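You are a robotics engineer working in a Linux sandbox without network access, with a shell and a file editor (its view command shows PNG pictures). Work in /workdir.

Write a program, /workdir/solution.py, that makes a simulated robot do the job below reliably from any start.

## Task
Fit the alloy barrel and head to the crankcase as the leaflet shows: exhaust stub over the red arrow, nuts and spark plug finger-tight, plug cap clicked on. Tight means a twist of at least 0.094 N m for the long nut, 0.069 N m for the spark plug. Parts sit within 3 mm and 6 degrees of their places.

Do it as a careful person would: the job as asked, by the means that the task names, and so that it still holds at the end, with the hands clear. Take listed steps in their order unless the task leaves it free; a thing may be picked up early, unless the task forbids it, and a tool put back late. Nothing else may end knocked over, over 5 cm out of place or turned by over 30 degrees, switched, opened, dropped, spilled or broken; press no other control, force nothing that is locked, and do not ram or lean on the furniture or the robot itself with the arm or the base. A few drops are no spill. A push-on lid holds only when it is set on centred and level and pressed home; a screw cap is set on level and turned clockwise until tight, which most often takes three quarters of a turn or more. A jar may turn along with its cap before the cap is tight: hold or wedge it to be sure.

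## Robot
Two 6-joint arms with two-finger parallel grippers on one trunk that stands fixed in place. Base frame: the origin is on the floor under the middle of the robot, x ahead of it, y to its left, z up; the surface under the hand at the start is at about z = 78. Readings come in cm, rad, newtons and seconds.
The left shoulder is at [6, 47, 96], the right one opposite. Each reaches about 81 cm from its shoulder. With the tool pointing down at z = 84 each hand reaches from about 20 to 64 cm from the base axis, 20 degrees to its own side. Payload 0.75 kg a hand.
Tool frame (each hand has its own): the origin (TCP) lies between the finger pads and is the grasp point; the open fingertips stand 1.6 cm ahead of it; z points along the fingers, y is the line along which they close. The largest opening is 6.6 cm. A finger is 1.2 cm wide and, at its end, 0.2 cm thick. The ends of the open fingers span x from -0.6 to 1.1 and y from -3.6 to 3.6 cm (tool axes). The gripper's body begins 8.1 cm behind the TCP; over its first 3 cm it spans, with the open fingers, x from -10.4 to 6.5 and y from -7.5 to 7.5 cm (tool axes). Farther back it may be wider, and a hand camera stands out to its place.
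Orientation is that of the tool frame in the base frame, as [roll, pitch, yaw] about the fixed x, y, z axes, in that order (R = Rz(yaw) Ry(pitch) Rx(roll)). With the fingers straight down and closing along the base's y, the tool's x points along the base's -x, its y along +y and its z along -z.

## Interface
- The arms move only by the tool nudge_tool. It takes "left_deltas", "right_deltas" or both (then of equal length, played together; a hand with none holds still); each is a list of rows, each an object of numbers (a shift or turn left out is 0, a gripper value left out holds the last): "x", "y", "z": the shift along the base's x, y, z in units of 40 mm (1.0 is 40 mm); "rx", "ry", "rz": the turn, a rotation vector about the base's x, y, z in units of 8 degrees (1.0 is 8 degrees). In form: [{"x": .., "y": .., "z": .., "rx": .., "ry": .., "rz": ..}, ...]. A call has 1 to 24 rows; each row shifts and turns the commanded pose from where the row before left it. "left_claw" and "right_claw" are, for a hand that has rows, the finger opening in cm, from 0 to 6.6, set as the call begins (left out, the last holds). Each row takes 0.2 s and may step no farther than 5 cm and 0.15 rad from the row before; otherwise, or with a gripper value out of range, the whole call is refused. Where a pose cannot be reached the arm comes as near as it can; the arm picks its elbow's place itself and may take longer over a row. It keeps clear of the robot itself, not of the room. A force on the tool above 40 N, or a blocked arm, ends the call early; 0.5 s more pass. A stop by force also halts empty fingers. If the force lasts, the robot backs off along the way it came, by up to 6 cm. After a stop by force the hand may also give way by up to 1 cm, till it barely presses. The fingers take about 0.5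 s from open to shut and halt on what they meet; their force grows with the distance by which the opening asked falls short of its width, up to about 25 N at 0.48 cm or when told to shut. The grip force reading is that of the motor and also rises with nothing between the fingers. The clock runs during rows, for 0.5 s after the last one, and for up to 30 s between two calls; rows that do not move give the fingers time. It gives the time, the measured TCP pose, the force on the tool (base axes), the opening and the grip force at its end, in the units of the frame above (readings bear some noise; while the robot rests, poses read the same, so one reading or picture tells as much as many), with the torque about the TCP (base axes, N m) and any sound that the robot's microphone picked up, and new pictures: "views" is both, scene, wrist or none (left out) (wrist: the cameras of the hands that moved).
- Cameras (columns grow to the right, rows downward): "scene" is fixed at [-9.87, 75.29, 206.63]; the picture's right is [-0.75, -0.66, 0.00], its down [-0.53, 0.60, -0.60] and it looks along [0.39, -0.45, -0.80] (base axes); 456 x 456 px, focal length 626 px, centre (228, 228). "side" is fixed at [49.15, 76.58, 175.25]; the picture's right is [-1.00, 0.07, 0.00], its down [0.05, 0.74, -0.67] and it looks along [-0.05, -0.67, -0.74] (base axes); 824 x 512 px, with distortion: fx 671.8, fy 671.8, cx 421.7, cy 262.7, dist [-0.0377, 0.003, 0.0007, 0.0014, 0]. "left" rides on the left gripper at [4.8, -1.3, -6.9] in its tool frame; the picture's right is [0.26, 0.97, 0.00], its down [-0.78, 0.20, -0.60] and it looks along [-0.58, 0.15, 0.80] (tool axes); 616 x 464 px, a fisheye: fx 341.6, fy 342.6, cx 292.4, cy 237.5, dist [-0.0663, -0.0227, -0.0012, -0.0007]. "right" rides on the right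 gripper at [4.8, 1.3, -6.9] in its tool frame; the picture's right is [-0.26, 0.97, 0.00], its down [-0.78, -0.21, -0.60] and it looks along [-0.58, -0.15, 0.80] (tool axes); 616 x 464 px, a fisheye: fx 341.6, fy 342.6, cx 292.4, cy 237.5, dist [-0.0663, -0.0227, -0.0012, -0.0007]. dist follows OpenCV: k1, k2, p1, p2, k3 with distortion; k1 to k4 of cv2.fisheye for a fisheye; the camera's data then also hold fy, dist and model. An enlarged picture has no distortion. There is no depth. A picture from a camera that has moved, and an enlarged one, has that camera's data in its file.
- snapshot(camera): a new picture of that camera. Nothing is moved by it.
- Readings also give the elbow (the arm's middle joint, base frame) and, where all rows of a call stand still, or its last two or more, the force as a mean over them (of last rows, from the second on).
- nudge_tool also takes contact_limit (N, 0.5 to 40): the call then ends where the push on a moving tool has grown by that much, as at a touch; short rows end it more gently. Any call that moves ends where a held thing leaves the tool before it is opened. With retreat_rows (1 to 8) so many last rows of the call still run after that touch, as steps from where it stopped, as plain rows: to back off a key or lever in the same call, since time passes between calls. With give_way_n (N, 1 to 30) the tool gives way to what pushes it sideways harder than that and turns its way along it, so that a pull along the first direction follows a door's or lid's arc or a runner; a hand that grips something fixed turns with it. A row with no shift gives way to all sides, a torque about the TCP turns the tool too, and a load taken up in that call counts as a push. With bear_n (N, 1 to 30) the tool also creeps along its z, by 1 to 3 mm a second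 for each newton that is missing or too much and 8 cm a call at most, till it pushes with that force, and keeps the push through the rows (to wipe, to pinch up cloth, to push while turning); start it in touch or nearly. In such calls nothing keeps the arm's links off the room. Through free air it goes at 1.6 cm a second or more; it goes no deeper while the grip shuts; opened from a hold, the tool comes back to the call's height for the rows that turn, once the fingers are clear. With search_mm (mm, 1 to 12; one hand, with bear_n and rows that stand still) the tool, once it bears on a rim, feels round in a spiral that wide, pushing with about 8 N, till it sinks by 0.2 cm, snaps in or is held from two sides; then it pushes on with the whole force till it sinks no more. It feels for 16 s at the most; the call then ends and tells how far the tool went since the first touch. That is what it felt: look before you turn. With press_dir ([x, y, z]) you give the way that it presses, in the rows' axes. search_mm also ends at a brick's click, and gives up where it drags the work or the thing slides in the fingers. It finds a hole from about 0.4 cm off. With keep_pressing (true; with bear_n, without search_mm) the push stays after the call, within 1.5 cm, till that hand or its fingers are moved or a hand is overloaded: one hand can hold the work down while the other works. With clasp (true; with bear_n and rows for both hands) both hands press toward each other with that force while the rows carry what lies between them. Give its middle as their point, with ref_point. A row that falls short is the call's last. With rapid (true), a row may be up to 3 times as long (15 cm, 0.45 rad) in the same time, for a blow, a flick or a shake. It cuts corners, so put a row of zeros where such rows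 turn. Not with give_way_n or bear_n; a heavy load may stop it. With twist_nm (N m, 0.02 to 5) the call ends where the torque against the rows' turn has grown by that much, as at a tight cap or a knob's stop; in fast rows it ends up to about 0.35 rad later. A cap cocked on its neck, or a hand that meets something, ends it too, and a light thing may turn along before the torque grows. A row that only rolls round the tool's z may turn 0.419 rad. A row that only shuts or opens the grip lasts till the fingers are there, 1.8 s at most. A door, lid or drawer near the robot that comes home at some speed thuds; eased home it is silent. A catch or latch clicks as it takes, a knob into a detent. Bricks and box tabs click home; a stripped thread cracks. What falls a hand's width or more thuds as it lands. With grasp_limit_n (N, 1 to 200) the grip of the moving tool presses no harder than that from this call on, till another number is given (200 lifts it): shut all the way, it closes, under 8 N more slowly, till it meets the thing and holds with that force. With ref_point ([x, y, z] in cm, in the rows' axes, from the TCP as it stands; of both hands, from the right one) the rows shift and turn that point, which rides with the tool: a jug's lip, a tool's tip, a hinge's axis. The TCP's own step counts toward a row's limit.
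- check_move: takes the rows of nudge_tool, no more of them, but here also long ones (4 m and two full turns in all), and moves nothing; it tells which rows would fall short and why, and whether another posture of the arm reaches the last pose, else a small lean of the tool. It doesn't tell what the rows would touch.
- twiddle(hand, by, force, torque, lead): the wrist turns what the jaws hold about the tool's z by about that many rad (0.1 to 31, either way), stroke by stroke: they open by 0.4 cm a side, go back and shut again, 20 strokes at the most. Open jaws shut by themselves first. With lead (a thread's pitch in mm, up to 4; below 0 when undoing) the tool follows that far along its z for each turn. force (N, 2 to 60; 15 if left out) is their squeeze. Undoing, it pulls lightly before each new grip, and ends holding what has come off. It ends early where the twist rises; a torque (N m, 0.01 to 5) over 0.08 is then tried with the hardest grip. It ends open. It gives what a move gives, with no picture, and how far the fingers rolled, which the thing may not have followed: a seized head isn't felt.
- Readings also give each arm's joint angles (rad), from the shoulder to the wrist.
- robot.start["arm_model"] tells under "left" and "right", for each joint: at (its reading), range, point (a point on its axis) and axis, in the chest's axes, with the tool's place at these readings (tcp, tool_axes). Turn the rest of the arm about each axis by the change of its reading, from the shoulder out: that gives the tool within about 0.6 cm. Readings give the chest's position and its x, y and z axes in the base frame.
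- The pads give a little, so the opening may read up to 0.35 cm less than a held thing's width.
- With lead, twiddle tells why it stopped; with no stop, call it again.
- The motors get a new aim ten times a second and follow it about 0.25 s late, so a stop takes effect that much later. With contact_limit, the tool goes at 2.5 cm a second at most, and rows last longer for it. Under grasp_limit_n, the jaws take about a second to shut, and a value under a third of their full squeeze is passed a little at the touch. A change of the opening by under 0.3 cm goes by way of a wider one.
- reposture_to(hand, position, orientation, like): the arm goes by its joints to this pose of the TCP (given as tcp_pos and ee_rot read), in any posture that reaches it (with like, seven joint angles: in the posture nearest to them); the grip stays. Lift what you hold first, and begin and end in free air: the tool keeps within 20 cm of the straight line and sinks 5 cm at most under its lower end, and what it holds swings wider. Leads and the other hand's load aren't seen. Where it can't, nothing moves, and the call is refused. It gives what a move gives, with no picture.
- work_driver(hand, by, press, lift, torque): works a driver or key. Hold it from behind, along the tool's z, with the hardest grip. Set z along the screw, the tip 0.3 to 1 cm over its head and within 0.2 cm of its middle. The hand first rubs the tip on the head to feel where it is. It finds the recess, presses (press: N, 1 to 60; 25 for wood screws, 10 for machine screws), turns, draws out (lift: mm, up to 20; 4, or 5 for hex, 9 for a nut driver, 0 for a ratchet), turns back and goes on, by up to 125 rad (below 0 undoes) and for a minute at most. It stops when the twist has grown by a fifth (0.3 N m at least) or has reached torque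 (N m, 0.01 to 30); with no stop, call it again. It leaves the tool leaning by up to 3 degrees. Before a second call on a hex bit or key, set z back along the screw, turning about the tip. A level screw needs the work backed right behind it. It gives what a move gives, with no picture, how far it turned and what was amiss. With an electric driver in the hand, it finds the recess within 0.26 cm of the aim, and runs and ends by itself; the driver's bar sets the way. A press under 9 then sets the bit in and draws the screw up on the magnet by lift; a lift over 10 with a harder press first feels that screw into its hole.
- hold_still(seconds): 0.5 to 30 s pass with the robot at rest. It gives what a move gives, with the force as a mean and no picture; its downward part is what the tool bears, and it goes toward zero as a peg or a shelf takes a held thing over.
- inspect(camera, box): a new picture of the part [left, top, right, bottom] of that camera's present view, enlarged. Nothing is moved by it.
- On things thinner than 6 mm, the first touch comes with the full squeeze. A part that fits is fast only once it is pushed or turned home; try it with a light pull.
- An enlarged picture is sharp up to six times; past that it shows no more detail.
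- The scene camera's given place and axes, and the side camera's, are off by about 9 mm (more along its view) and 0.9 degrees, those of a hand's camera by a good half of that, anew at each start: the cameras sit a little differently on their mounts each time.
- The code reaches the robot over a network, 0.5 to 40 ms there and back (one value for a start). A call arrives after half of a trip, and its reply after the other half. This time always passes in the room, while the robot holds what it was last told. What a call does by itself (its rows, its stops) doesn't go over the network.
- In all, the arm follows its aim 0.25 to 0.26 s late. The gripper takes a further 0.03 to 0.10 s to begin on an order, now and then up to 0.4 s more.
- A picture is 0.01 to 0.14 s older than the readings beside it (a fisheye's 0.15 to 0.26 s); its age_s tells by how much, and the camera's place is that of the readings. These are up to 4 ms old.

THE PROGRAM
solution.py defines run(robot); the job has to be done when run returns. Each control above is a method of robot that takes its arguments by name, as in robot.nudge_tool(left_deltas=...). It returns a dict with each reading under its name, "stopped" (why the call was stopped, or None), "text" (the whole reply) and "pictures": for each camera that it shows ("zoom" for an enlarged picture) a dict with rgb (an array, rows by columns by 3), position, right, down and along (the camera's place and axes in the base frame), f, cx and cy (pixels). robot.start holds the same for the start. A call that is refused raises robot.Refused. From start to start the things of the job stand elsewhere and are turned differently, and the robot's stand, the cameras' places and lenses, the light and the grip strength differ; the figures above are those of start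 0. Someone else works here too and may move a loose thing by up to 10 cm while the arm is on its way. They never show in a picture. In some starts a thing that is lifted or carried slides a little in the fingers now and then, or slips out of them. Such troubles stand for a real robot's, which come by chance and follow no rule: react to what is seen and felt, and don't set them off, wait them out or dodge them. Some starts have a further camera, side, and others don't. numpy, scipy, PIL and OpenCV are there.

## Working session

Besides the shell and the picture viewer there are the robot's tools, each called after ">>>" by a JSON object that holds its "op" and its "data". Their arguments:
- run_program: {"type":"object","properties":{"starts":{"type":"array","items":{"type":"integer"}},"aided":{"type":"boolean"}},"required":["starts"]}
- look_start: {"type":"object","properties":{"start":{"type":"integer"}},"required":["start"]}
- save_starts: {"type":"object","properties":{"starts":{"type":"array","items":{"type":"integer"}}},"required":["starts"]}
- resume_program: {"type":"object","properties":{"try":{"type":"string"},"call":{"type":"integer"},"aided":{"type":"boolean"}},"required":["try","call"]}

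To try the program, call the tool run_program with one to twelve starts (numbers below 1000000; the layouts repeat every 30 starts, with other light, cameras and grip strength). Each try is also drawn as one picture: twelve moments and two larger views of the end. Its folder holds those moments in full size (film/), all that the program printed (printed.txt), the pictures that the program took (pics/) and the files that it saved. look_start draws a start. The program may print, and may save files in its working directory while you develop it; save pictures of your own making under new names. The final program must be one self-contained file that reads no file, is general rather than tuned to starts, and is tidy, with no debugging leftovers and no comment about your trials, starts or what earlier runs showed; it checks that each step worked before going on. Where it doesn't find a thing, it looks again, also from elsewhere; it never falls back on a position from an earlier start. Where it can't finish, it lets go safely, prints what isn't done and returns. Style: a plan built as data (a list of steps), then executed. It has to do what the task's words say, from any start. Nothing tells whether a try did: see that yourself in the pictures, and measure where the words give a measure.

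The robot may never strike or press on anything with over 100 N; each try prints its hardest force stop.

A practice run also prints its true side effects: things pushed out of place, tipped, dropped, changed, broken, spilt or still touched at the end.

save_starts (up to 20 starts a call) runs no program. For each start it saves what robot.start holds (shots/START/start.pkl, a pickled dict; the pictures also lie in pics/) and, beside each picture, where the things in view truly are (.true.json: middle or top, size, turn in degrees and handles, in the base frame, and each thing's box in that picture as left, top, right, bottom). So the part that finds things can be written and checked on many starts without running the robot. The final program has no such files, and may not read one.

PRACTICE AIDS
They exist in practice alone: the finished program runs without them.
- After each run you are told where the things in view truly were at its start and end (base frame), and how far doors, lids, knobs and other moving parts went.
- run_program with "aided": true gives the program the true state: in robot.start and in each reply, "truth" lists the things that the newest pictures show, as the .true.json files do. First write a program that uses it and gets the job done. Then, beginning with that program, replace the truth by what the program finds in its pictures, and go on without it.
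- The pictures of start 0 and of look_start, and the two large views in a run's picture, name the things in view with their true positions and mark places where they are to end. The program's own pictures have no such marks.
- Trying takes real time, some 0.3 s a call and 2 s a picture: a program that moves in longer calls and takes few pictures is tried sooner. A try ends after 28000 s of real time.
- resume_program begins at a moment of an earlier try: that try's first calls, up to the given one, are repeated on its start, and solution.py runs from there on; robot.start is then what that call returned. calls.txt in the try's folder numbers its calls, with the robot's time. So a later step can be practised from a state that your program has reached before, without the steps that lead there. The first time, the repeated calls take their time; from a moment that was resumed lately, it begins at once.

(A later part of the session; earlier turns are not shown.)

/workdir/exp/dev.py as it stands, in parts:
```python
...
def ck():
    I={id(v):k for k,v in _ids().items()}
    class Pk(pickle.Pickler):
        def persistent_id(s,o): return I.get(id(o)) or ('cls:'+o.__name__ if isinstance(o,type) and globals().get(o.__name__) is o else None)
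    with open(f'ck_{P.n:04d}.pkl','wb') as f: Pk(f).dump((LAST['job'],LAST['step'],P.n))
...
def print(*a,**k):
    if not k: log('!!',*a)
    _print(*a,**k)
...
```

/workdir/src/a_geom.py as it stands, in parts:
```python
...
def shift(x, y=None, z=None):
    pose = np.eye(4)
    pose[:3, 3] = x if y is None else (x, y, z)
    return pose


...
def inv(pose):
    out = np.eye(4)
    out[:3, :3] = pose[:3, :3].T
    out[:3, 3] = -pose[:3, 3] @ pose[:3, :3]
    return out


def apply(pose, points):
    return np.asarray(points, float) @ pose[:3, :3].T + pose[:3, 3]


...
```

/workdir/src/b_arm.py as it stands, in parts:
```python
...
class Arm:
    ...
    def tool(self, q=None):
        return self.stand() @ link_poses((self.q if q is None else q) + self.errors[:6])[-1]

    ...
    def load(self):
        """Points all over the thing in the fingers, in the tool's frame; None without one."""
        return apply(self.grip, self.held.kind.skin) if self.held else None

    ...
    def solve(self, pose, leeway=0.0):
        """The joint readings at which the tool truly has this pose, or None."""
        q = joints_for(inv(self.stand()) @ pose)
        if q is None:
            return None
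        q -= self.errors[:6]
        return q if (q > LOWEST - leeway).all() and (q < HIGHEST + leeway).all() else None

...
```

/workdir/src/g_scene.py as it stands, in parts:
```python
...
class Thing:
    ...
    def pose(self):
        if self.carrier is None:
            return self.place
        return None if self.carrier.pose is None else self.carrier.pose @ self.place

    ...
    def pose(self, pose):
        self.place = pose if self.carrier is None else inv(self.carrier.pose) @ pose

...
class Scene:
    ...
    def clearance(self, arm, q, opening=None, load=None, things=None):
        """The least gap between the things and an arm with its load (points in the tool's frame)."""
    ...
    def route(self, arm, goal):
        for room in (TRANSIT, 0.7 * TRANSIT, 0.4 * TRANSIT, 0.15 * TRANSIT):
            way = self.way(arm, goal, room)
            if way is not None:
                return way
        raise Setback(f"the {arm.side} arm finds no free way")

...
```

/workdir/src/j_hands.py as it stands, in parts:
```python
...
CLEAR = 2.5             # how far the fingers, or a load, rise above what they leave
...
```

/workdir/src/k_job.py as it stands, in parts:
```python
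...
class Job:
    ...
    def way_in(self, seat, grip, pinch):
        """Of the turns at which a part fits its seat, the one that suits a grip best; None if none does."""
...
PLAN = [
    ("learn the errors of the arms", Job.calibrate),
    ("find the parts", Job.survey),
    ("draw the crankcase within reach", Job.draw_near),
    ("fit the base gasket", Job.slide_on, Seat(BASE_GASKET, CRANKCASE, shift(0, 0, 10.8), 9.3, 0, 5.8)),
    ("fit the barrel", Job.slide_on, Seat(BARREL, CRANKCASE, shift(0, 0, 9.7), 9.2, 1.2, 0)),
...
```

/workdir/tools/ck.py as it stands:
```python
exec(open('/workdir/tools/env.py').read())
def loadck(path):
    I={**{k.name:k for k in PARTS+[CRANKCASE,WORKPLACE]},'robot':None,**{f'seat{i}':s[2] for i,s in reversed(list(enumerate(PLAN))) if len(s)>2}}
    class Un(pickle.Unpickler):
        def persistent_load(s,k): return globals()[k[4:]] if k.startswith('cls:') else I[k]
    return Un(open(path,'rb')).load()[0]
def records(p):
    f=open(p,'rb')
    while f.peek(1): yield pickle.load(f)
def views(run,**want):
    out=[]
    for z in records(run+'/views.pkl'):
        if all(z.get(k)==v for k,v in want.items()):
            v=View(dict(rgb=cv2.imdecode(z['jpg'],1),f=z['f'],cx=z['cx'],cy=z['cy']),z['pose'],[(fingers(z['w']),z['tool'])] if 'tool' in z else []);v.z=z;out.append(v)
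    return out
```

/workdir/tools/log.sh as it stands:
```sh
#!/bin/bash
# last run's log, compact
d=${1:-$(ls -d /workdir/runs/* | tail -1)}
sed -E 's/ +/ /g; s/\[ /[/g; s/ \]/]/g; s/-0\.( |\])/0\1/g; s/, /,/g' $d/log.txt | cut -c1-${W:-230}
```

>>> {"op": "run_program", "data": {"starts": [300,301,305,306,307,309,315,318,322,327], "aided": true}}

```text
start 300: the program ran to its end; ended at 571 s after 435 calls; force stops 5, the hardest at 40 N; side effects: te barrel is still touched; picture: runs/034_start300/film.png
truly, at the start (base frame, cm): crankcase middle [59.0, -11.0, 89.2], turned -90.0 degrees; base gasket middle [46.2, 6.5, 80.1], turned -84.0 degrees; alloy barrel middle [58.2, -27.4, 83.2], turned -105.0 degrees; copper head gasket middle [60.0, 6.0, 80.0], turned -98.0 degrees; cylinder head middle [42.5, -37.3, 80.7], turned -2.0 degrees; long nut middle [38.0, -14.2, 79.5], turned 158.0 degrees; long nut middle [39.1, -3.5, 78.7], turned 32.0 degrees; long nut middle [64.3, 13.9, 80.7], turned 166.0 degrees; long nut middle [68.4, -13.2, 79.5], turned 88.0 degrees; spark plug middle [55.1, 20.2, 82.4], turned 76.0 degrees; plug cap middle [45.2, 16.5, 81.7], turned -70.0 degrees; parts scale tare button middle [64.9, 59.5, 79.9], slid to -0.0 (shut 0.0, open 0.2); engine parts board middle [54.0, -11.0, 79.3], turned -90.0 degrees; parts scale middle [73.5, 65.0, 78.9], turned -90.0 degrees
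truly, at the end (base frame, cm): crankcase middle [49.7, -32.4, 89.2], turned -91.0 degrees; base gasket middle [49.8, -32.4, 90.1], turned -1.0 degrees; alloy barrel middle [55.8, -52.3, 86.0], turned 177.0 degrees; copper head gasket middle [60.0, 5.9, 80.0], turned -98.0 degrees; cylinder head middle [57.7, -56.1, 79.5], turned -104.0 degrees; long nut middle [38.0, -14.2, 79.5], turned 158.0 degrees; long nut middle [39.1, -3.6, 78.7], turned 32.0 degrees; long nut middle [64.3, 13.8, 80.7], turned 166.0 degrees; long nut middle [68.4, -13.2, 79.5], turned 88.0 degrees; spark plug middle [55.1, 20.1, 82.4], turned 76.0 degrees; plug cap middle [45.2, 16.4, 81.7], turned -70.0 degrees; rag middle [75.8, -65.2, 78.3], its own corners [[64.7, -55.2, 78.3], [65.6, -75.6, 78.3], [86.1, -74.8, 78.3], [85.3, -54.4, 78.4]], 100% lying open; vice jaw middle [37.0, -74.0, 85.0], slid to 0.0 (shut 0.0, open 8.0); vice screw bar middle [29.5, -74.0, 82.6], turned to 0.0 degrees (shut 0.0, open 200.0); sponge middle [95.0, -55.0, 79.6]; funnel middle [94.0, -78.0, 84.2], turned -90.0 degrees
truly, parts that move: parts scale tare button slides from 0 (shut) to 2 (open) mm: -0 at the start, -0 to -0 on the way, -0 at the end; vice jaw slides from 0 (shut) to 80 (open) mm: 0 at the start, 0 to 0 on the way, 0 at the end; vice screw bar turns from 0 (shut) to 200 (open) degrees: 0 at the start, 0 to 0 on the way, 0 at the end
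Setback in 'draw the crankcase within reach': the right arm was stopped: stopped in row 4 (right hand): the held thing left the tool; the commanded pose is now the measured one
Setback in 'draw the crankcase within reach': the right arm was stopped: stopped in row 3 (right hand): the held thing left the tool; the commanded pose is now the measured one
Setback in 'fit the barrel': the right arm was stopped: stopped in row 7 (right hand): the force on the tool passed its limit at 40 N (the readings are from after the stop); the commanded pose is now the measured one
Setback in 'fit the barrel': the right arm was stopped: stopped in row 5 (right hand): the force on the tool passed its limit at 40 N (the readings are from after the stop); the commanded pose is now the measured one
Setback in 'fit the barrel': the right arm was stopped: stopped in row 5 (right hand): the force on the tool passed its limit at 40 N (the readings are from after the stop); the commanded pose is now the measured one
Setback in 'fit the barrel': the right arm was stopped: stopped in row 4 (right hand): the force on the tool passed its limit at 40 N (the readings are from after the stop); the commanded pose is now the measured one
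Setback in 'fit the barrel': the right arm was stopped: stopped in row 4 (right hand): the force on the tool passed its limit at 40 N (the readings are from after the stop); the commanded pose is now the measured one
FAILED 4 fit the barrel

start 301: the program ran to its end; ended at 1328 s after 1012 calls; force stops 0; side effects: te nut is still touched; picture: runs/034_start301/film.png
truly, at the start (base frame, cm): crankcase middle [55.9, -4.4, 89.2], turned 12.0 degrees; base gasket middle [41.2, 16.5, 80.1], turned -84.0 degrees; alloy barrel middle [55.2, -21.7, 83.2], turned 0.0 degrees; copper head gasket middle [55.0, 16.0, 80.0], turned -98.0 degrees; cylinder head middle [40.3, -30.5, 80.7], turned 53.0 degrees; long nut middle [40.4, 25.1, 80.7], turned -127.0 degrees; long nut middle [39.6, -19.5, 80.7], turned -128.0 degrees; long nut middle [33.7, 24.7, 78.6], turned -127.0 degrees; long nut middle [38.8, 5.7, 80.7], turned -169.0 degrees; spark plug middle [42.6, 33.9, 81.2], turned 73.0 degrees; plug cap middle [33.9, 33.2, 79.0], turned 50.0 degrees; engine parts board middle [49.0, -1.0, 79.3], turned -90.0 degrees
truly, at the end (base frame, cm): crankcase middle [44.8, -22.8, 89.2], turned -11.0 degrees; base gasket middle [44.8, -22.7, 90.1], turned -101.0 degrees; alloy barrel middle [44.6, -23.4, 92.9], turned -11.0 degrees; copper head gasket middle [44.7, -22.8, 97.0], turned -101.0 degrees; cylinder head middle [44.7, -22.7, 98.5], turned 169.0 degrees; long nut middle [46.7, -26.1, 103.0], turned -40.0 degrees; long nut middle [48.0, -20.6, 99.7], turned 30.0 degrees; long nut middle [42.5, -19.5, 99.7], turned -61.0 degrees; long nut middle [41.5, -25.0, 99.7], turned -90.0 degrees; spark plug middle [42.6, 33.9, 81.2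], turned 73.0 degrees; plug cap middle [33.9, 33.2, 79.0], turned 50.0 degrees; engine parts board middle [48.8, -1.1, 79.3], turned -90.0 degrees
truly, parts that move: vice jaw slides from 0 (shut) to 80 (open) mm: 0 at the start, 0 to 0 on the way, 0 at the end; vice screw bar turns from 0 (shut) to 200 (open) degrees: 0 at the start, 0 to 0 on the way, 0 at the end; top spares chest drawer slides from 0 (shut) to 315 (open) mm: 0 at the start, 0 to 0 on the way, 0 at the end
Setback in 'fit the base gasket': the fingers missed the base gasket
Setback in 'run a long nut down': the right arm cannot reach far enough
Setback in 'run a long nut down': the right arm was stopped: stopped in row 5 (right hand): the held thing left the tool; the commanded pose is now the measured one
Setback in 'run a long nut down': the engine is not where it was
Setback in 'run a long nut down': the engine is not where it was
Setback in 'run a long nut down': the engine is not where it was
Setback in 'run a long nut down': the engine is not where it was
Setback in 'run a long nut down': the engine is not where it was
FAILED 10 run a long nut down

start 305: the program ran to its end; ended at 1380 s after 1074 calls; force stops 0; side effects: none; picture: runs/034_start305/film.png
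truly, at the start (base frame, cm): crankcase middle [49.0, -11.0, 89.2], turned -90.0 degrees; base gasket middle [36.2, 6.5, 80.1], turned -84.0 degrees; alloy barrel middle [60.3, -30.8, 82.6], turned -125.0 degrees; copper head gasket middle [50.0, 6.0, 80.0], turned -98.0 degrees; cylinder head middle [36.1, -28.9, 80.7], turned -108.0 degrees; long nut middle [38.8, -13.0, 80.7], turned -31.0 degrees; long nut middle [30.7, 22.6, 78.6], turned 64.0 degrees; long nut middle [37.6, -40.3, 80.7], turned 109.0 degrees; long nut middle [39.6, -6.1, 80.7], turned -166.0 degrees; spark plug middle [53.6, 21.5, 81.2], turned 66.0 degrees; plug cap middle [28.0, 6.2, 80.5], turned -114.0 degrees; engine parts board middle [44.0, -11.0, 79.3], turned -90.0 degrees
truly, at the end (base frame, cm): crankcase middle [45.9, -27.5, 89.2], turned -30.0 degrees; base gasket middle [45.9, -27.5, 90.1], turned -30.0 degrees; alloy barrel middle [45.6, -28.1, 92.9], turned -30.0 degrees; copper head gasket middle [45.9, -27.4, 97.0], turned -120.0 degrees; cylinder head middle [45.8, -27.5, 98.5], turned -30.0 degrees; long nut middle [44.9, -23.7, 99.7], turned -29.0 degrees; long nut middle [30.7, 22.6, 78.6], turned 64.0 degrees; long nut middle [49.7, -26.5, 99.7], turned -35.0 degrees; long nut middle [42.1, -28.5, 99.7], turned 147.0 degrees; spark plug middle [53.6, 21.5, 81.2], turned 66.0 degrees; plug cap middle [28.0, 6.2, 80.5], turned -114.0 degrees; engine parts board middle [44.0, -11.1, 79.3], turned -90.0 degrees; engine leaflet middle [69.0, 10.0, 91.3], turned -90.0 degrees; top spares chest drawer middle [43.8, 47.0, 53.7], slid to 0.0 (shut 0.0, open 31.5); sooty piston middle [69.5, 45.0, 81.9], turned -50.0 degrees
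truly, parts that move: vice jaw slides from 0 (shut) to 80 (open) mm: 0 at the start, 0 to 0 on the way, 0 at the end; vice screw bar turns from 0 (shut) to 200 (open) degrees: 0 at the start, 0 to 0 on the way, 0 at the end; top spares chest drawer slides from 0 (shut) to 315 (open) mm: 0 at the start, 0 to 0 on the way, 0 at the end
Setback in 'draw the crankcase within reach': the spark plug is not where it was
Setback in 'fit the head gasket': the fingers missed the copper head gasket
Setback in 'fit the head gasket': the copper head gasket is not where it was
Setback in 'fit the head gasket': the fingers missed the copper head gasket
Setback in 'fit the head gasket': the copper head gasket is not where it was
Setback in 'run a long nut down': the fingers do not get down round the long nut
Setback in 'run a long nut down': the fingers do not get down round the long nut
Setback in 'run a long nut down': the long nut is not where it was
Setback in 'run a long nut down': the fingers do not get down round the long nut
Setback in 'run a long nut down': the fingers do not get down round the long nut
FAILED 10 run a long nut down

start 306: the program ran to its end; ended at 268 s after 178 calls; force stops 5, the hardest at 40 N; side effects: te barrel is still touched; picture: runs/034_start306/film.png
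truly, at the start (base frame, cm): crankcase middle [59.1, -6.8, 89.1], turned 176.0 degrees; base gasket middle [39.7, 20.2, 80.1], turned -84.0 degrees; alloy barrel middle [58.0, -25.2, 83.2], turned -159.0 degrees; copper head gasket middle [53.5, 19.7, 80.0], turned -98.0 degrees; cylinder head middle [38.5, -16.6, 80.7], turned -49.0 degrees; long nut middle [41.3, 4.2, 80.7], turned -35.0 degrees; long nut middle [43.6, -2.8, 80.7], turned -168.0 degrees; long nut middle [33.1, -1.6, 79.5], turned -101.0 degrees; long nut middle [42.6, -6.0, 80.7], turned 47.0 degrees; spark plug middle [45.5, 33.8, 82.4], turned -44.0 degrees; plug cap middle [56.2, 32.9, 81.7], turned -62.0 degrees; engine parts board middle [47.6, 2.7, 79.3], turned -90.0 degrees
truly, at the end (base frame, cm): crankcase middle [59.1, -6.8, 89.1], turned 176.0 degrees; base gasket middle [39.7, 20.2, 80.1], turned -84.0 degrees; alloy barrel middle [50.6, -22.3, 84.6], turned -149.0 degrees; copper head gasket middle [53.5, 19.7, 80.0], turned -98.0 degrees; cylinder head middle [38.5, -16.6, 80.7], turned -49.0 degrees; long nut middle [41.3, 4.2, 80.7], turned -35.0 degrees; long nut middle [43.6, -2.8, 80.7], turned -168.0 degrees; long nut middle [33.1, -1.6, 79.5], turned -101.0 degrees; long nut middle [42.6, -6.0, 80.7], turned 47.0 degrees; spark plug middle [45.5, 33.8, 82.4], turned -44.0 degrees; plug cap middle [56.2, 32.9, 81.7], turned -62.0 degrees; engine parts board middle [47.6, 2.7, 79.3], turned -90.0 degrees; rag middle [70.8, -50.2, 78.3], its own corners [[59.7, -40.2, 78.3], [60.6, -60.6, 78.3], [81.1, -59.8, 78.3], [80.3, -39.4, 78.4]], 100% lying open; rusty flat bar middle [86.8, -9.0, 78.5], turned -152.0 degrees; dark bristled brush middle [91.5, -25.1, 78.6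], turned 163.0 degrees; pale bristled brush middle [89.3, -12.4, 84.1], turned 54.0 degrees
truly, parts that move: vice jaw slides from 0 (shut) to 80 (open) mm: 0 at the start, 0 to 0 on the way, 0 at the end; vice screw bar turns from 0 (shut) to 200 (open) degrees: 0 at the start, 0 to 0 on the way, 0 at the end
Setback in 'draw the crankcase within reach': the right arm was stopped: stopped in row 5 (right hand): the force on the tool passed its limit at 40 N (the readings are from after the stop); the commanded pose is now the measured one
Setback in 'draw the crankcase within reach': the right arm was stopped: stopped in row 5 (right hand): the force on the tool passed its limit at 40 N (the readings are from after the stop); the commanded pose is now the measured one
Setback in 'draw the crankcase within reach': the right arm was stopped: stopped in row 6 (right hand): the force on the tool passed its limit at 40 N (the readings are from after the stop); the commanded pose is now the measured one
Setback in 'draw the crankcase within reach': the right arm was stopped: stopped in row 5 (right hand): the force on the tool passed its limit at 40 N (the readings are from after the stop); the commanded pose is now the measured one
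Setback in 'draw the crankcase within reach': the right arm was stopped: stopped in row 5 (right hand): the force on the tool passed its limit at 40 N (the readings are from after the stop); the commanded pose is now the measured one
FAILED 2 draw the crankcase within reach

start 307: the program ran to its end; ended at 799 s after 605 calls; force stops 1, the hardest at 40 N; side effects: te copper is still touched; picture: runs/034_start307/film.png
truly, at the start (base frame, cm): crankcase middle [49.0, -6.0, 89.2], turned -90.0 degrees; base gasket middle [36.2, 11.5, 80.1], turned -84.0 degrees; alloy barrel middle [60.4, -29.4, 82.5], turned 150.0 degrees; copper head gasket middle [50.0, 11.0, 80.0], turned -98.0 degrees; cylinder head middle [37.0, -21.4, 80.7], turned -97.0 degrees; long nut middle [55.7, -18.0, 80.7], turned 171.0 degrees; long nut middle [59.8, -6.7, 79.5], turned 75.0 degrees; long nut middle [29.0, -12.7, 79.5], turned -14.0 degrees; long nut middle [27.7, -6.9, 79.5], turned 121.0 degrees; spark plug middle [31.1, 24.6, 82.4], turned 77.0 degrees; plug cap middle [35.6, 20.8, 81.7], turned 38.0 degrees; engine parts board middle [44.0, -6.0, 79.3], turned -90.0 degrees; engine leaflet middle [67.6, 21.0, 91.3], turned -90.0 degrees
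truly, at the end (base frame, cm): crankcase middle [45.4, -22.4, 89.2], turned -42.0 degrees; base gasket middle [45.4, -22.3, 90.1], turned -42.0 degrees; alloy barrel middle [44.9, -22.9, 92.9], turned -42.0 degrees; copper head gasket middle [28.9, 30.8, 113.5], turned -118.0 degrees; cylinder head middle [48.0, -51.8, 79.5], turned -106.0 degrees; long nut middle [55.1, -33.0, 80.7], turned -105.0 degrees; long nut middle [55.8, -39.8, 79.5], turned -136.0 degrees; long nut middle [29.0, -12.7, 79.5], turned -14.0 degrees; long nut middle [27.7, -6.9, 79.5], turned 121.0 degrees; spark plug middle [31.1, 24.5, 82.4], turned 77.0 degrees; plug cap middle [35.6, 20.7, 81.7], turned 38.0 degrees; engine parts board middle [44.0, -6.1, 79.3], turned -90.0 degrees; vice jaw middle [26.9, -69.0, 85.0], slid to 0.0 (shut 0.0, open 8.0)
truly, parts that move: vice jaw slides from 0 (shut) to 80 (open) mm: 0 at the start, 0 to 0 on the way, 0 at the end; vice screw bar turns from 0 (shut) to 200 (open) degrees: 0 at the start, 0 to 0 on the way, 0 at the end
Setback in 'draw the crankcase within reach': the right arm was stopped: stopped in row 6 (right hand): the force on the tool passed its limit at 40 N (the readings are from after the stop); the commanded pose is now the measured one
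Setback in 'draw the crankcase within reach': the right arm was stopped: stopped in row 6 (right hand): the held thing left the tool; the commanded pose is now the measured one
Setback in 'draw the crankcase within reach': the alloy barrel is not where it was
Setback in 'fit the barrel': the right arm was stopped: stopped in row 9 (right hand): the held thing left the tool; the commanded pose is now the measured one
Setback in 'fit the head gasket': there is no place to put the copper head gasket down
Setback in 'fit the head gasket': there is no place to put the copper head gasket down
Setback in 'fit the head gasket': there is no place to put the copper head gasket down
Setback in 'fit the head gasket': there is no place to put the copper head gasket down
Setback in 'fit the head gasket': there is no place to put the copper head gasket down
FAILED 5 fit the head gasket

start 309: the program ran to its end; ended at 306 s after 214 calls; force stops 5, the hardest at 40 N; side effects: te barrel is still touched; picture: runs/034_start309/film.png
truly, at the start (base frame, cm): crankcase middle [52.0, 3.1, 89.2], turned 70.0 degrees; base gasket middle [41.2, 21.5, 80.1], turned -84.0 degrees; alloy barrel middle [64.6, -18.5, 82.7], turned -69.0 degrees; copper head gasket middle [55.0, 21.0, 80.0], turned -98.0 degrees; cylinder head middle [38.9, -22.9, 80.7], turned 103.0 degrees; long nut middle [36.8, 31.0, 80.7], turned 129.0 degrees; long nut middle [63.6, 5.6, 79.5], turned -34.0 degrees; long nut middle [46.1, 30.1, 80.7], turned 121.0 degrees; long nut middle [40.1, 13.3, 80.7], turned -90.0 degrees; spark plug middle [48.8, 37.3, 81.2], turned -117.0 degrees; plug cap middle [34.0, 11.8, 80.5], turned 119.0 degrees; engine parts board middle [49.0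, 4.0, 79.3], turned -90.0 degrees
truly, at the end (base frame, cm): crankcase middle [52.0, 3.1, 89.2], turned 70.0 degrees; base gasket middle [41.2, 21.5, 80.1], turned -84.0 degrees; alloy barrel middle [52.7, -13.4, 83.8], turned -50.0 degrees; copper head gasket middle [55.0, 21.0, 80.0], turned -98.0 degrees; cylinder head middle [38.9, -22.9, 80.7], turned 103.0 degrees; long nut middle [36.8, 31.0, 80.7], turned 129.0 degrees; long nut middle [63.6, 5.6, 79.5], turned -34.0 degrees; long nut middle [46.1, 30.1, 80.7], turned 121.0 degrees; long nut middle [40.1, 13.3, 80.7], turned -90.0 degrees; spark plug middle [48.8, 37.3, 81.2], turned -117.0 degrees; plug cap middle [34.0, 11.8, 80.5], turned 119.0 degrees; engine parts board middle [49.0, 4.0, 79.3], turned -90.0 degrees; rusty flat bar middle [86.8, -9.0, 78.5], turned -152.0 degrees; pale bristled brush middle [89.3, -12.4, 84.1], turned 54.0 degrees; dark bristled brush middle [91.5, -25.1, 78.6], turned 163.0 degrees; rag middle [70.8, -50.2, 78.3], its own corners [[59.7, -40.2, 78.3], [60.6, -60.6, 78.3], [81.1, -59.8, 78.3], [80.3, -39.4, 78.4]], 100% lying open
truly, parts that move: vice jaw slides from 0 (shut) to 80 (open) mm: 0 at the start, 0 to 0 on the way, 0 at the end; vice screw bar turns from 0 (shut) to 200 (open) degrees: 0 at the start, 0 to 0 on the way, 0 at the end
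Setback in 'draw the crankcase within reach': the right arm was stopped: stopped in row 3 (right hand): the force on the tool passed its limit at 40 N (the readings are from after the stop); the commanded pose is now the measured one
Setback in 'draw the crankcase within reach': the right arm was stopped: stopped in row 6 (right hand): the force on the tool passed its limit at 40 N (the readings are from after the stop); the commanded pose is now the measured one
Setback in 'draw the crankcase within reach': the right arm was stopped: stopped in row 4 (right hand): the force on the tool passed its limit at 40 N (the readings are from after the stop); the commanded pose is now the measured one
Setback in 'draw the crankcase within reach': the right arm was stopped: stopped in row 4 (right hand): the force on the tool passed its limit at 40 N (the readings are from after the stop); the commanded pose is now the measured one
Setback in 'draw the crankcase within reach': the right arm was stopped: stopped in row 4 (right hand): the force on the tool passed its limit at 40 N (the readings are from after the stop); the commanded pose is now the measured one
FAILED 2 draw the crankcase within reach

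start 315: the program ran to its end; ended at 580 s after 450 calls; force stops 5, the hardest at 40 N; side effects: te barrel is still touched; picture: runs/034_start315/film.png
truly, at the start (base frame, cm): crankcase middle [57.1, -10.3, 89.2], turned -69.0 degrees; base gasket middle [46.2, 6.5, 80.1], turned -84.0 degrees; alloy barrel middle [61.8, -39.8, 83.2], turned -12.0 degrees; copper head gasket middle [60.0, 6.0, 80.0], turned -98.0 degrees; cylinder head middle [44.4, -40.4, 80.7], turned -20.0 degrees; long nut middle [42.7, 22.2, 79.5], turned 137.0 degrees; long nut middle [45.8, 15.2, 80.7], turned 79.0 degrees; long nut middle [60.6, -22.5, 80.7], turned -80.0 degrees; long nut middle [38.8, 2.8, 79.5], turned 89.0 degrees; spark plug middle [52.1, 23.0, 81.2], turned 50.0 degrees; plug cap middle [63.9, 23.6, 79.0], turned 4.0 degrees; engine parts board middle [54.0, -11.0, 79.3], turned -90.0 degrees
truly, at the end (base frame, cm): crankcase middle [50.2, -32.1, 89.2], turned -81.0 degrees; base gasket middle [50.1, -32.2, 90.1], turned 9.0 degrees; alloy barrel middle [56.9, -55.2, 85.7], turned -120.0 degrees; copper head gasket middle [60.0, 5.9, 80.0], turned -98.0 degrees; cylinder head middle [56.5, -54.3, 79.5], turned -80.0 degrees; long nut middle [42.7, 22.2, 79.5], turned 137.0 degrees; long nut middle [45.8, 15.1, 80.7], turned 79.0 degrees; long nut middle [57.9, -44.9, 79.5], turned -105.0 degrees; long nut middle [38.8, 2.8, 79.5], turned 89.0 degrees; spark plug middle [52.1, 23.0, 81.2], turned 50.0 degrees; plug cap middle [63.9, 23.6, 79.0], turned 4.0 degrees; rag middle [75.8, -65.2, 78.3], its own corners [[64.7, -55.2, 78.3], [65.6, -75.6, 78.3], [86.1, -74.8, 78.3], [85.3, -54.4, 78.4]], 100% lying open; vice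 jaw middle [37.0, -74.0, 85.0], slid to 0.0 (shut 0.0, open 8.0); sponge middle [95.0, -55.0, 79.6]; dark bristled brush middle [96.5, -40.1, 78.6], turned 163.0 degrees; engine parts board middle [53.9, -11.1, 79.3], turned -90.0 degrees
truly, parts that move: vice jaw slides from 0 (shut) to 80 (open) mm: 0 at the start, 0 to 0 on the way, 0 at the end; vice screw bar turns from 0 (shut) to 200 (open) degrees: 0 at the start, 0 to 0 on the way, 0 at the end
Setback in 'fit the barrel': the right arm was stopped: stopped in row 6 (right hand): the force on the tool passed its limit at 40 N (the readings are from after the stop); the commanded pose is now the measured one
Setback in 'fit the barrel': the right arm was stopped: stopped in row 5 (right hand): the force on the tool passed its limit at 40 N (the readings are from after the stop); the commanded pose is now the measured one
Setback in 'fit the barrel': the right arm was stopped: stopped in row 6 (right hand): the force on the tool passed its limit at 40 N (the readings are from after the stop); the commanded pose is now the measured one
Setback in 'fit the barrel': the right arm was stopped: stopped in row 4 (right hand): the force on the tool passed its limit at 40 N (the readings are from after the stop); the commanded pose is now the measured one
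Setback in 'fit the barrel': the right arm was stopped: stopped in row 4 (right hand): the force on the tool passed its limit at 40 N (the readings are from after the stop); the commanded pose is now the measured one
FAILED 4 fit the barrel

start 318: the program ran to its end; ended at 1166 s after 913 calls; force stops 0; side effects: none; picture: runs/034_start318/film.png
truly, at the start (base frame, cm): crankcase middle [49.0, -6.0, 89.2], turned -90.0 degrees; base gasket middle [36.2, 11.5, 80.1], turned -84.0 degrees; alloy barrel middle [52.1, -22.5, 83.2], turned 86.0 degrees; copper head gasket middle [50.0, 11.0, 80.0], turned -98.0 degrees; cylinder head middle [34.1, -22.5, 80.7], turned -177.0 degrees; long nut middle [58.9, -12.3, 79.5], turned 92.0 degrees; long nut middle [28.3, -1.2, 79.5], turned 116.0 degrees; long nut middle [29.7, -13.6, 79.5], turned -74.0 degrees; long nut middle [39.1, -5.7, 80.7], turned -171.0 degrees; spark plug middle [44.6, 22.9, 82.4], turned 151.0 degrees; plug cap middle [27.6, -4.9, 80.5], turned -178.0 degrees; engine parts board middle [44.0, -6.0, 79.3], turned -90.0 degrees; engine leaflet middle [67.6, 21.0, 91.3], turned -90.0 degrees
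truly, at the end (base frame, cm): crankcase middle [45.5, -22.8, 89.2], turned -42.0 degrees; base gasket middle [45.4, -22.8, 90.1], turned -133.0 degrees; alloy barrel middle [45.0, -23.3, 92.9], turned -42.0 degrees; copper head gasket middle [45.5, -22.8, 97.0], turned -42.0 degrees; cylinder head middle [45.4, -22.9, 98.5], turned 138.0 degrees; long nut middle [55.7, -40.1, 79.5], turned 120.0 degrees; long nut middle [45.8, -39.8, 79.5], turned 60.0 degrees; long nut middle [29.5, -13.1, 79.3], turned -99.0 degrees; long nut middle [49.5, -22.6, 99.7], turned 86.0 degrees; spark plug middle [44.6, 22.8, 82.4], turned 151.0 degrees; plug cap middle [38.0, -40.8, 80.5], turned 136.0 degrees; engine parts board middle [44.0, -6.1, 79.3], turned -90.0 degrees
truly, parts that move: vice jaw slides from 0 (shut) to 80 (open) mm: 0 at the start, 0 to 0 on the way, 0 at the end; vice screw bar turns from 0 (shut) to 200 (open) degrees: 0 at the start, 0 to 0 on the way, 0 at the end
Setback in 'draw the crankcase within reach': the spark plug is not where it was
Setback in 'fit the base gasket': the fingers missed the base gasket
Setback in 'fit the base gasket': the base gasket is not where it was
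Setback in 'fit the barrel': the alloy barrel is not on its seat
Setback in 'fit the barrel': the alloy barrel is not on its seat
Setback in 'fit the barrel': the alloy barrel is not on its seat
Setback in 'run a long nut down': the fingers do not get down round the long nut
Setback in 'run a long nut down': neither hand can get at the long nut
Setback in 'run a long nut down': neither hand can get at the long nut
Setback in 'run a long nut down': neither hand can get at the long nut
Setback in 'run a long nut down': neither hand can get at the long nut
FAILED 8 run a long nut down

start 322: the program ran to its end; ended at 363 s after 259 calls; force stops 5, the hardest at 40 N; side effects: te barrel is still touched; picture: runs/034_start322/film.png
truly, at the start (base frame, cm): crankcase middle [48.4, -15.5, 89.2], turned 91.0 degrees; base gasket middle [36.2, 6.5, 80.1], turned -84.0 degrees; alloy barrel middle [59.0, -34.9, 82.9], turned -44.0 degrees; copper head gasket middle [50.0, 6.0, 80.0], turned -98.0 degrees; cylinder head middle [36.1, -37.6, 80.7], turned 88.0 degrees; long nut middle [27.9, 4.0, 79.5], turned -38.0 degrees; long nut middle [59.2, -22.7, 79.5], turned 136.0 degrees; long nut middle [29.8, -6.3, 79.5], turned 2.0 degrees; long nut middle [48.1, -5.3, 80.7], turned 12.0 degrees; spark plug middle [52.6, 24.8, 81.2], turned 95.0 degrees; plug cap middle [45.3, 22.9, 80.5], turned 55.0 degrees; engine parts board middle [44.0, -11.0, 79.3], turned -90.0 degrees; engine leaflet middle [68.7, 12.6, 91.3], turned -89.0 degrees
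truly, at the end (base frame, cm): crankcase middle [48.4, -15.5, 89.2], turned 91.0 degrees; base gasket middle [36.2, 6.5, 80.1], turned -84.0 degrees; alloy barrel middle [54.8, -29.4, 91.4], turned 5.0 degrees; copper head gasket middle [50.0, 6.0, 80.0], turned -98.0 degrees; cylinder head middle [36.1, -37.6, 80.7], turned 88.0 degrees; long nut middle [27.9, 4.0, 79.5], turned -38.0 degrees; long nut middle [59.2, -22.7, 79.5], turned 136.0 degrees; long nut middle [29.8, -6.3, 79.5], turned 2.0 degrees; long nut middle [48.1, -5.3, 80.7], turned 12.0 degrees; spark plug middle [52.6, 24.8, 81.2], turned 95.0 degrees; plug cap middle [45.3, 22.9, 80.5], turned 55.0 degrees; engine parts board middle [44.0, -11.0, 79.3], turned -90.0 degrees; rusty flat bar middle [81.8, -24.0, 78.5], turned -152.0 degrees; pale bristled brush middle [84.3, -27.4, 84.1], turned 54.0 degrees; dark bristled brush middle [86.5, -40.1, 78.6], turned 163.0 degrees; wash tub middle [89.7, -27.8, 80.7], turned -144.0 degrees
truly, parts that move: vice jaw slides from 0 (shut) to 80 (open) mm: 0 at the start, 0 to 0 on the way, 0 at the end; vice screw bar turns from 0 (shut) to 200 (open) degrees: 0 at the start, 0 to 0 on the way, 0 at the end
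Setback in 'draw the crankcase within reach': the right arm was stopped: stopped in row 5 (right hand): the force on the tool passed its limit at 40 N (the readings are from after the stop); the commanded pose is now the measured one
Setback in 'draw the crankcase within reach': the right arm was stopped: stopped in row 4 (right hand): the force on the tool passed its limit at 40 N (the readings are from after the stop); the commanded pose is now the measured one
Setback in 'draw the crankcase within reach': the right arm was stopped: stopped in row 5 (right hand): the force on the tool passed its limit at 40 N (the readings are from after the stop); the commanded pose is now the measured one
Setback in 'draw the crankcase within reach': the right arm was stopped: stopped in row 5 (right hand): the force on the tool passed its limit at 40 N (the readings are from after the stop); the commanded pose is now the measured one
Setback in 'draw the crankcase within reach': the right arm was stopped: stopped in row 5 (right hand): the force on the tool passed its limit at 40 N (the readings are from after the stop); the commanded pose is now the measured one
FAILED 2 draw the crankcase within reach

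start 327: the program ran to its end; ended at 233 s after 176 calls; force stops 5, the hardest at 40 N; side effects: te barrel is still touched; picture: runs/034_start327/film.png
truly, at the start (base frame, cm): crankcase middle [59.0, -1.0, 89.2], turned -90.0 degrees; base gasket middle [46.2, 16.5, 80.1], turned -84.0 degrees; alloy barrel middle [65.1, -19.7, 83.2], turned -121.0 degrees; copper head gasket middle [60.0, 16.0, 80.0], turned -98.0 degrees; cylinder head middle [46.8, -21.0, 80.7], turned -85.0 degrees; long nut middle [48.2, 29.5, 80.7], turned 173.0 degrees; long nut middle [40.7, 6.7, 80.7], turned -77.0 degrees; long nut middle [41.3, -12.4, 80.7], turned -83.0 degrees; long nut middle [37.9, 12.0, 79.5], turned 24.0 degrees; spark plug middle [50.0, 35.3, 81.2], turned -153.0 degrees; plug cap middle [44.5, 33.3, 79.0], turned -175.0 degrees; engine parts board middle [54.0, -1.0, 79.3], turned -90.0 degrees
truly, at the end (base frame, cm): crankcase middle [59.0, -1.0, 89.2], turned -90.0 degrees; base gasket middle [46.2, 16.5, 80.1], turned -84.0 degrees; alloy barrel middle [52.6, -14.3, 85.3], turned -55.0 degrees; copper head gasket middle [60.0, 16.0, 80.0], turned -98.0 degrees; cylinder head middle [46.8, -21.0, 80.7], turned -85.0 degrees; long nut middle [48.2, 29.5, 80.7], turned 173.0 degrees; long nut middle [40.7, 6.7, 80.7], turned -77.0 degrees; long nut middle [41.3, -12.4, 80.7], turned -84.0 degrees; long nut middle [37.9, 12.0, 79.5], turned 24.0 degrees; spark plug middle [50.0, 35.3, 81.2], turned -153.0 degrees; plug cap middle [44.5, 33.3, 79.0], turned -175.0 degrees; engine parts board middle [54.0, -1.0, 79.3], turned -90.0 degrees; rusty flat bar middle [91.8, -14.0, 78.5], turned -152.0 degrees
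truly, parts that move: vice jaw slides from 0 (shut) to 80 (open) mm: 0 at the start, 0 to 0 on the way, 0 at the end; vice screw bar turns from 0 (shut) to 200 (open) degrees: 0 at the start, 0 to 0 on the way, 0 at the end
Setback in 'draw the crankcase within reach': the right arm was stopped: stopped in row 7 (right hand): the force on the tool passed its limit at 40 N (the readings are from after the stop); the commanded pose is now the measured one
Setback in 'draw the crankcase within reach': the right arm was stopped: stopped in row 6 (right hand): the force on the tool passed its limit at 40 N (the readings are from after the stop); the commanded pose is now the measured one
Setback in 'draw the crankcase within reach': the right arm was stopped: stopped in row 5 (right hand): the force on the tool passed its limit at 40 N (the readings are from after the stop); the commanded pose is now the measured one
Setback in 'draw the crankcase within reach': the right arm was stopped: stopped in row 7 (right hand): the force on the tool passed its limit at 40 N (the readings are from after the stop); the commanded pose is now the measured one
Setback in 'draw the crankcase within reach': the right arm was stopped: stopped in row 3 (right hand): the force on the tool passed its limit at 40 N (the readings are from after the stop); the commanded pose is now the measured one
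FAILED 2 draw the crankcase within reach
```

```bash
cd /workdir; for n in 306 327; do W=210 tools/log.sh runs/034_start$n | grep -A9 -m1 "PICK right alloy"; done; W=210 tools/log.sh runs/034_start300 | grep -A14 "STEP 4"; grep -v '"' runs/034_start306/calls.txt | sed -n 158,166p | cut -c1-300
```

```text
[144 226s] PICK right alloy barrel [58.2 -26.12 83.2] y-158.6 t0.0 lean 0 use 2 cost 0.0
[149 235s] refit r alloy barrel m0.73 n287 d [0.09 0.07 -0.07] [0.2 0.8 0] [58.29 -26.05 83.13] y-158.6 t0.8 | true [58.0,-25.2,83.2] y-159.0 t0 z[79.2,87.2] 
[153 239s] settle True 3 [0.04 -0.03 -0.02] [0.1 0.1 -0.1]
[158 244s] sink left -0.0 moved [0 -0.05 -2.33] [0. -0.7 0.] F [2.7 1.4 1.8]
[159 245s] settle True 1 [-0.03 -0.04 -0.1] [0.3 -0.4 -0.1]
[160 246s] closed 3.68 of 3.65
[163 249s] grip r alloy barrel m0.77 n278 d [0.07 0.1 0.03] [-0.5 0.4 1.2] [58.08 -25.99 86.03] y-159.8 t1.5 | true [57.8,-25.1,86.1] y-160.0 t1 z[82.0,90.2] w3.68
[164 251s] nudge_tool {} stops so far: 1,the hardest at 40 N|stopped in row 5 (right hand): the force on the tool passed its limit at 40 N (the readings are from after the stop); the commanded pose is now the m
[164 251s] !! Setback in 'draw the crankcase within reach': the right arm was stopped: stopped in row 5 (right hand): the force on the tool passed its limit at 40 N (the readings are from after the stop); the c
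[164 251s] RECOVER
[143 189s] PICK right alloy barrel [65.99 -20.75 83.2] y-121.7 t0.0 lean 22 use 1 cost 1.7
[148 200s] refit r alloy barrel m0.99 n213 d [0.11 0.04 -0.05] [-0.3 -0.1 0.1] [66.11 -20.72 83.15] y-121.6 t0.3 | true [65.1,-19.7,83.2] y-121.0 t0 z[79.2,87.2] 
[151 202s] settle True 2 [0.01 0.01 -0.07] [0.1 0 -0.1]
[157 208s] sink left -0.23 moved [0.03 0. -1.78] [0.2 -0.6 0.1] F [1.6 0.3 1.8]
[158 209s] closed 3.63 of 3.95
[162 213s] grip r alloy barrel m0.96 n180 d [-0.39 0.14 -0.36] [-3.9 0.7 6.9] [65.64 -21.42 86.94] y-129.9 t1.2 | true [64.7,-20.4,87.0] y-129.0 t1 z[82.8,91.1] w3.63
[163 215s] nudge_tool {} stops so far: 1,the hardest at 40 N|stopped in row 7 (right hand): the force on the tool passed its limit at 40 N (the readings are from after the stop); the commanded pose is now the m
[163 215s] !! Setback in 'draw the crankcase within reach': the right arm was stopped: stopped in row 7 (right hand): the force on the tool passed its limit at 40 N (the readings are from after the stop); the c
[163 215s] RECOVER
[164 216s] nudge_tool {} stops so far: 1,the hardest at 40 N
[401 532s] STEP 4 fit the barrel cpu 29
[401 532s] PICK right alloy barrel [60.33 -74.46 82.] y149.7 t0.0 lean 10 use 2 cost 0.1
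[405 538s] refit r alloy barrel m0.87 n260 d [-0.05 0.02 -0.13] [0.2 0.3 0.] [60.28 -74.44 81.87] y149.8 t0.4 | true [61.4,-73.2,82.0] y150.0 t0 z[78.0,86.0] 
[409 542s] settle True 3 [0.05 -0.08 0.02] [-0.4 0 0.1]
[413 546s] sink left 0.01 moved [0.06 -0.07 -2.3] [-0.2 -0.4 0] F [1.8 -0.2 2.5]
[415 547s] settle True 2 [-0.03 0.02 -0.1] [0.1 0.1 0.]
[416 548s] closed 3.65 of 3.65
[419 550s] grip r alloy barrel m0.89 n231 d [0.18 0. 0.14] [-0.4 0.1 -1.7] [60.02 -74.37 85.39] y151.6 t0.8 | true [61.1,-73.1,85.5] y152.0 t1 z[81.4,89.6] w3.65
[419 550s] INSERT alloy barrel
[420 552s] nudge_tool {} stops so far: 1,the hardest at 40 N|stopped in row 7 (right hand): the force on the tool passed its limit at 40 N (the readings are from after the stop); the commanded pose is now the m
[420 552s] !! Setback in 'fit the barrel': the right arm was stopped: stopped in row 7 (right hand): the force on the tool passed its limit at 40 N (the readings are from after the stop); the commanded pose is 
[420 552s] RECOVER
[421 554s] nudge_tool {} stops so far: 1,the hardest at 40 N
[422 555s] nudge_tool {} stops so far: 1,the hardest at 40 N
[423 556s] nudge_tool {} stops so far: 2,the hardest at 40 N|stopped in row 5 (right hand): the force on the tool passed its limit at 40 N (the readings are from after the stop); the commanded pose is now the m
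158 244.4 s nudge_tool
159 245.1 s nudge_tool
160 246.4 s nudge_tool
161 247.9 s nudge_tool
162 248.7 s nudge_tool
163 248.7 s inspect
164 250.7 s nudge_tool
165 251.8 s nudge_tool
166 252.9 s nudge_tool
```

```bash
cd /workdir && export OMP_NUM_THREADS=1 OPENBLAS_NUM_THREADS=1; ls runs/034_start300/ck_04*; cat > exp/q1.py <<'E'
exec(open('/workdir/tools/ck.py').read())
job=loadck('runs/034_start300/ck_0419.pkl');arm=job.right;sc=job.scene;seat=PLAN[4][2]
way=job.way_in(seat,arm.grip,arm.pinch);g=arm.solve(sc.engine.pose@seat.pose@shift(0,0,seat.entry+CLEAR)@way@inv(arm.grip),.05)
W=[arm.q]+list(sc.route(arm,g))
for a,b in zip(W,W[1:]):
    for q in np.linspace(a,b,10): print(arm.tool(q)[:3,3],round(sc.clearance(arm,q,load=arm.load()),2),apply(arm.tool(q),arm.load())[:,2].min().round(1))
    print()
j=loadck('runs/034_start300/ck_0420.pkl');print(j.right.tool()[:3,3],j.right.force,j.right.reply['text'][-600:])
E
python3 exp/q1.py
```

```text
runs/034_start300/ck_0401.pkl
runs/034_start300/ck_0419.pkl
runs/034_start300/ck_0420.pkl
runs/034_start300/ck_0423.pkl
runs/034_start300/ck_0427.pkl
runs/034_start300/ck_0431.pkl
[ 58.32 -77.77  89.26] 1.71 81.4
[ 59.32 -74.2   91.72] 4.0 83.8
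[ 59.99 -70.56  94.15] 4.0 86.2
[ 60.32 -66.9   96.55] 4.0 88.6
[ 60.31 -63.25  98.9 ] 3.9 91.0
[ 59.97 -59.64 101.21] 4.0 93.3
[ 59.29 -56.1  103.46] 4.0 95.5
[ 58.29 -52.67 105.67] 4.0 97.7
[ 56.98 -49.39 107.81] 4.0 99.9
[ 55.38 -46.27 109.89] 4.0 102.0

[ 55.38 -46.27 109.89] 4.0 102.0
[ 55.33 -44.78 109.73] 4.0 101.8
[ 55.23 -43.28 109.57] 2.89 101.7
[ 55.09 -41.79 109.41] 2.41 101.5
[ 54.9  -40.3  109.25] 2.25 101.3
[ 54.67 -38.82 109.09] 2.1 101.2
[ 54.39 -37.35 108.94] 1.94 101.0
[ 54.07 -35.89 108.78] 1.79 100.9
[ 53.7  -34.44 108.62] 1.64 100.7
[ 53.29 -33.   108.47] 1.52 100.6

[ 59.89 -69.15  88.81] [ 2.5 -2.  -3.4] st_force: [2.5, -2.0, -3.4]
right_wrist_torque: [-0.09, 0.07, 0.03]
right_gripper_width: 3.65
right_grip_force: 24.9
right_joint angles: [-0.398, 0.908, 0.0, 0.691, 0.052, 1.475, -0.312]
right_elbow: [31.21, -57.42, 109.64]
right joints allow a turn about the tool's z of: [3.316, -2.618]
chest position: [0.01, -0.01, 96.0]
chest axes: [[1.0, 0.0, -0.0001], [0.0, 1.0, 0.0001], [0.0001, -0.0001, 1.0]]
stops so far: 1, the hardest at 40 N
stopped in row 7 (right hand): the force on the tool passed its limit at 40 N (the readings are from after the stop); the commanded pose is now the measured one
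```

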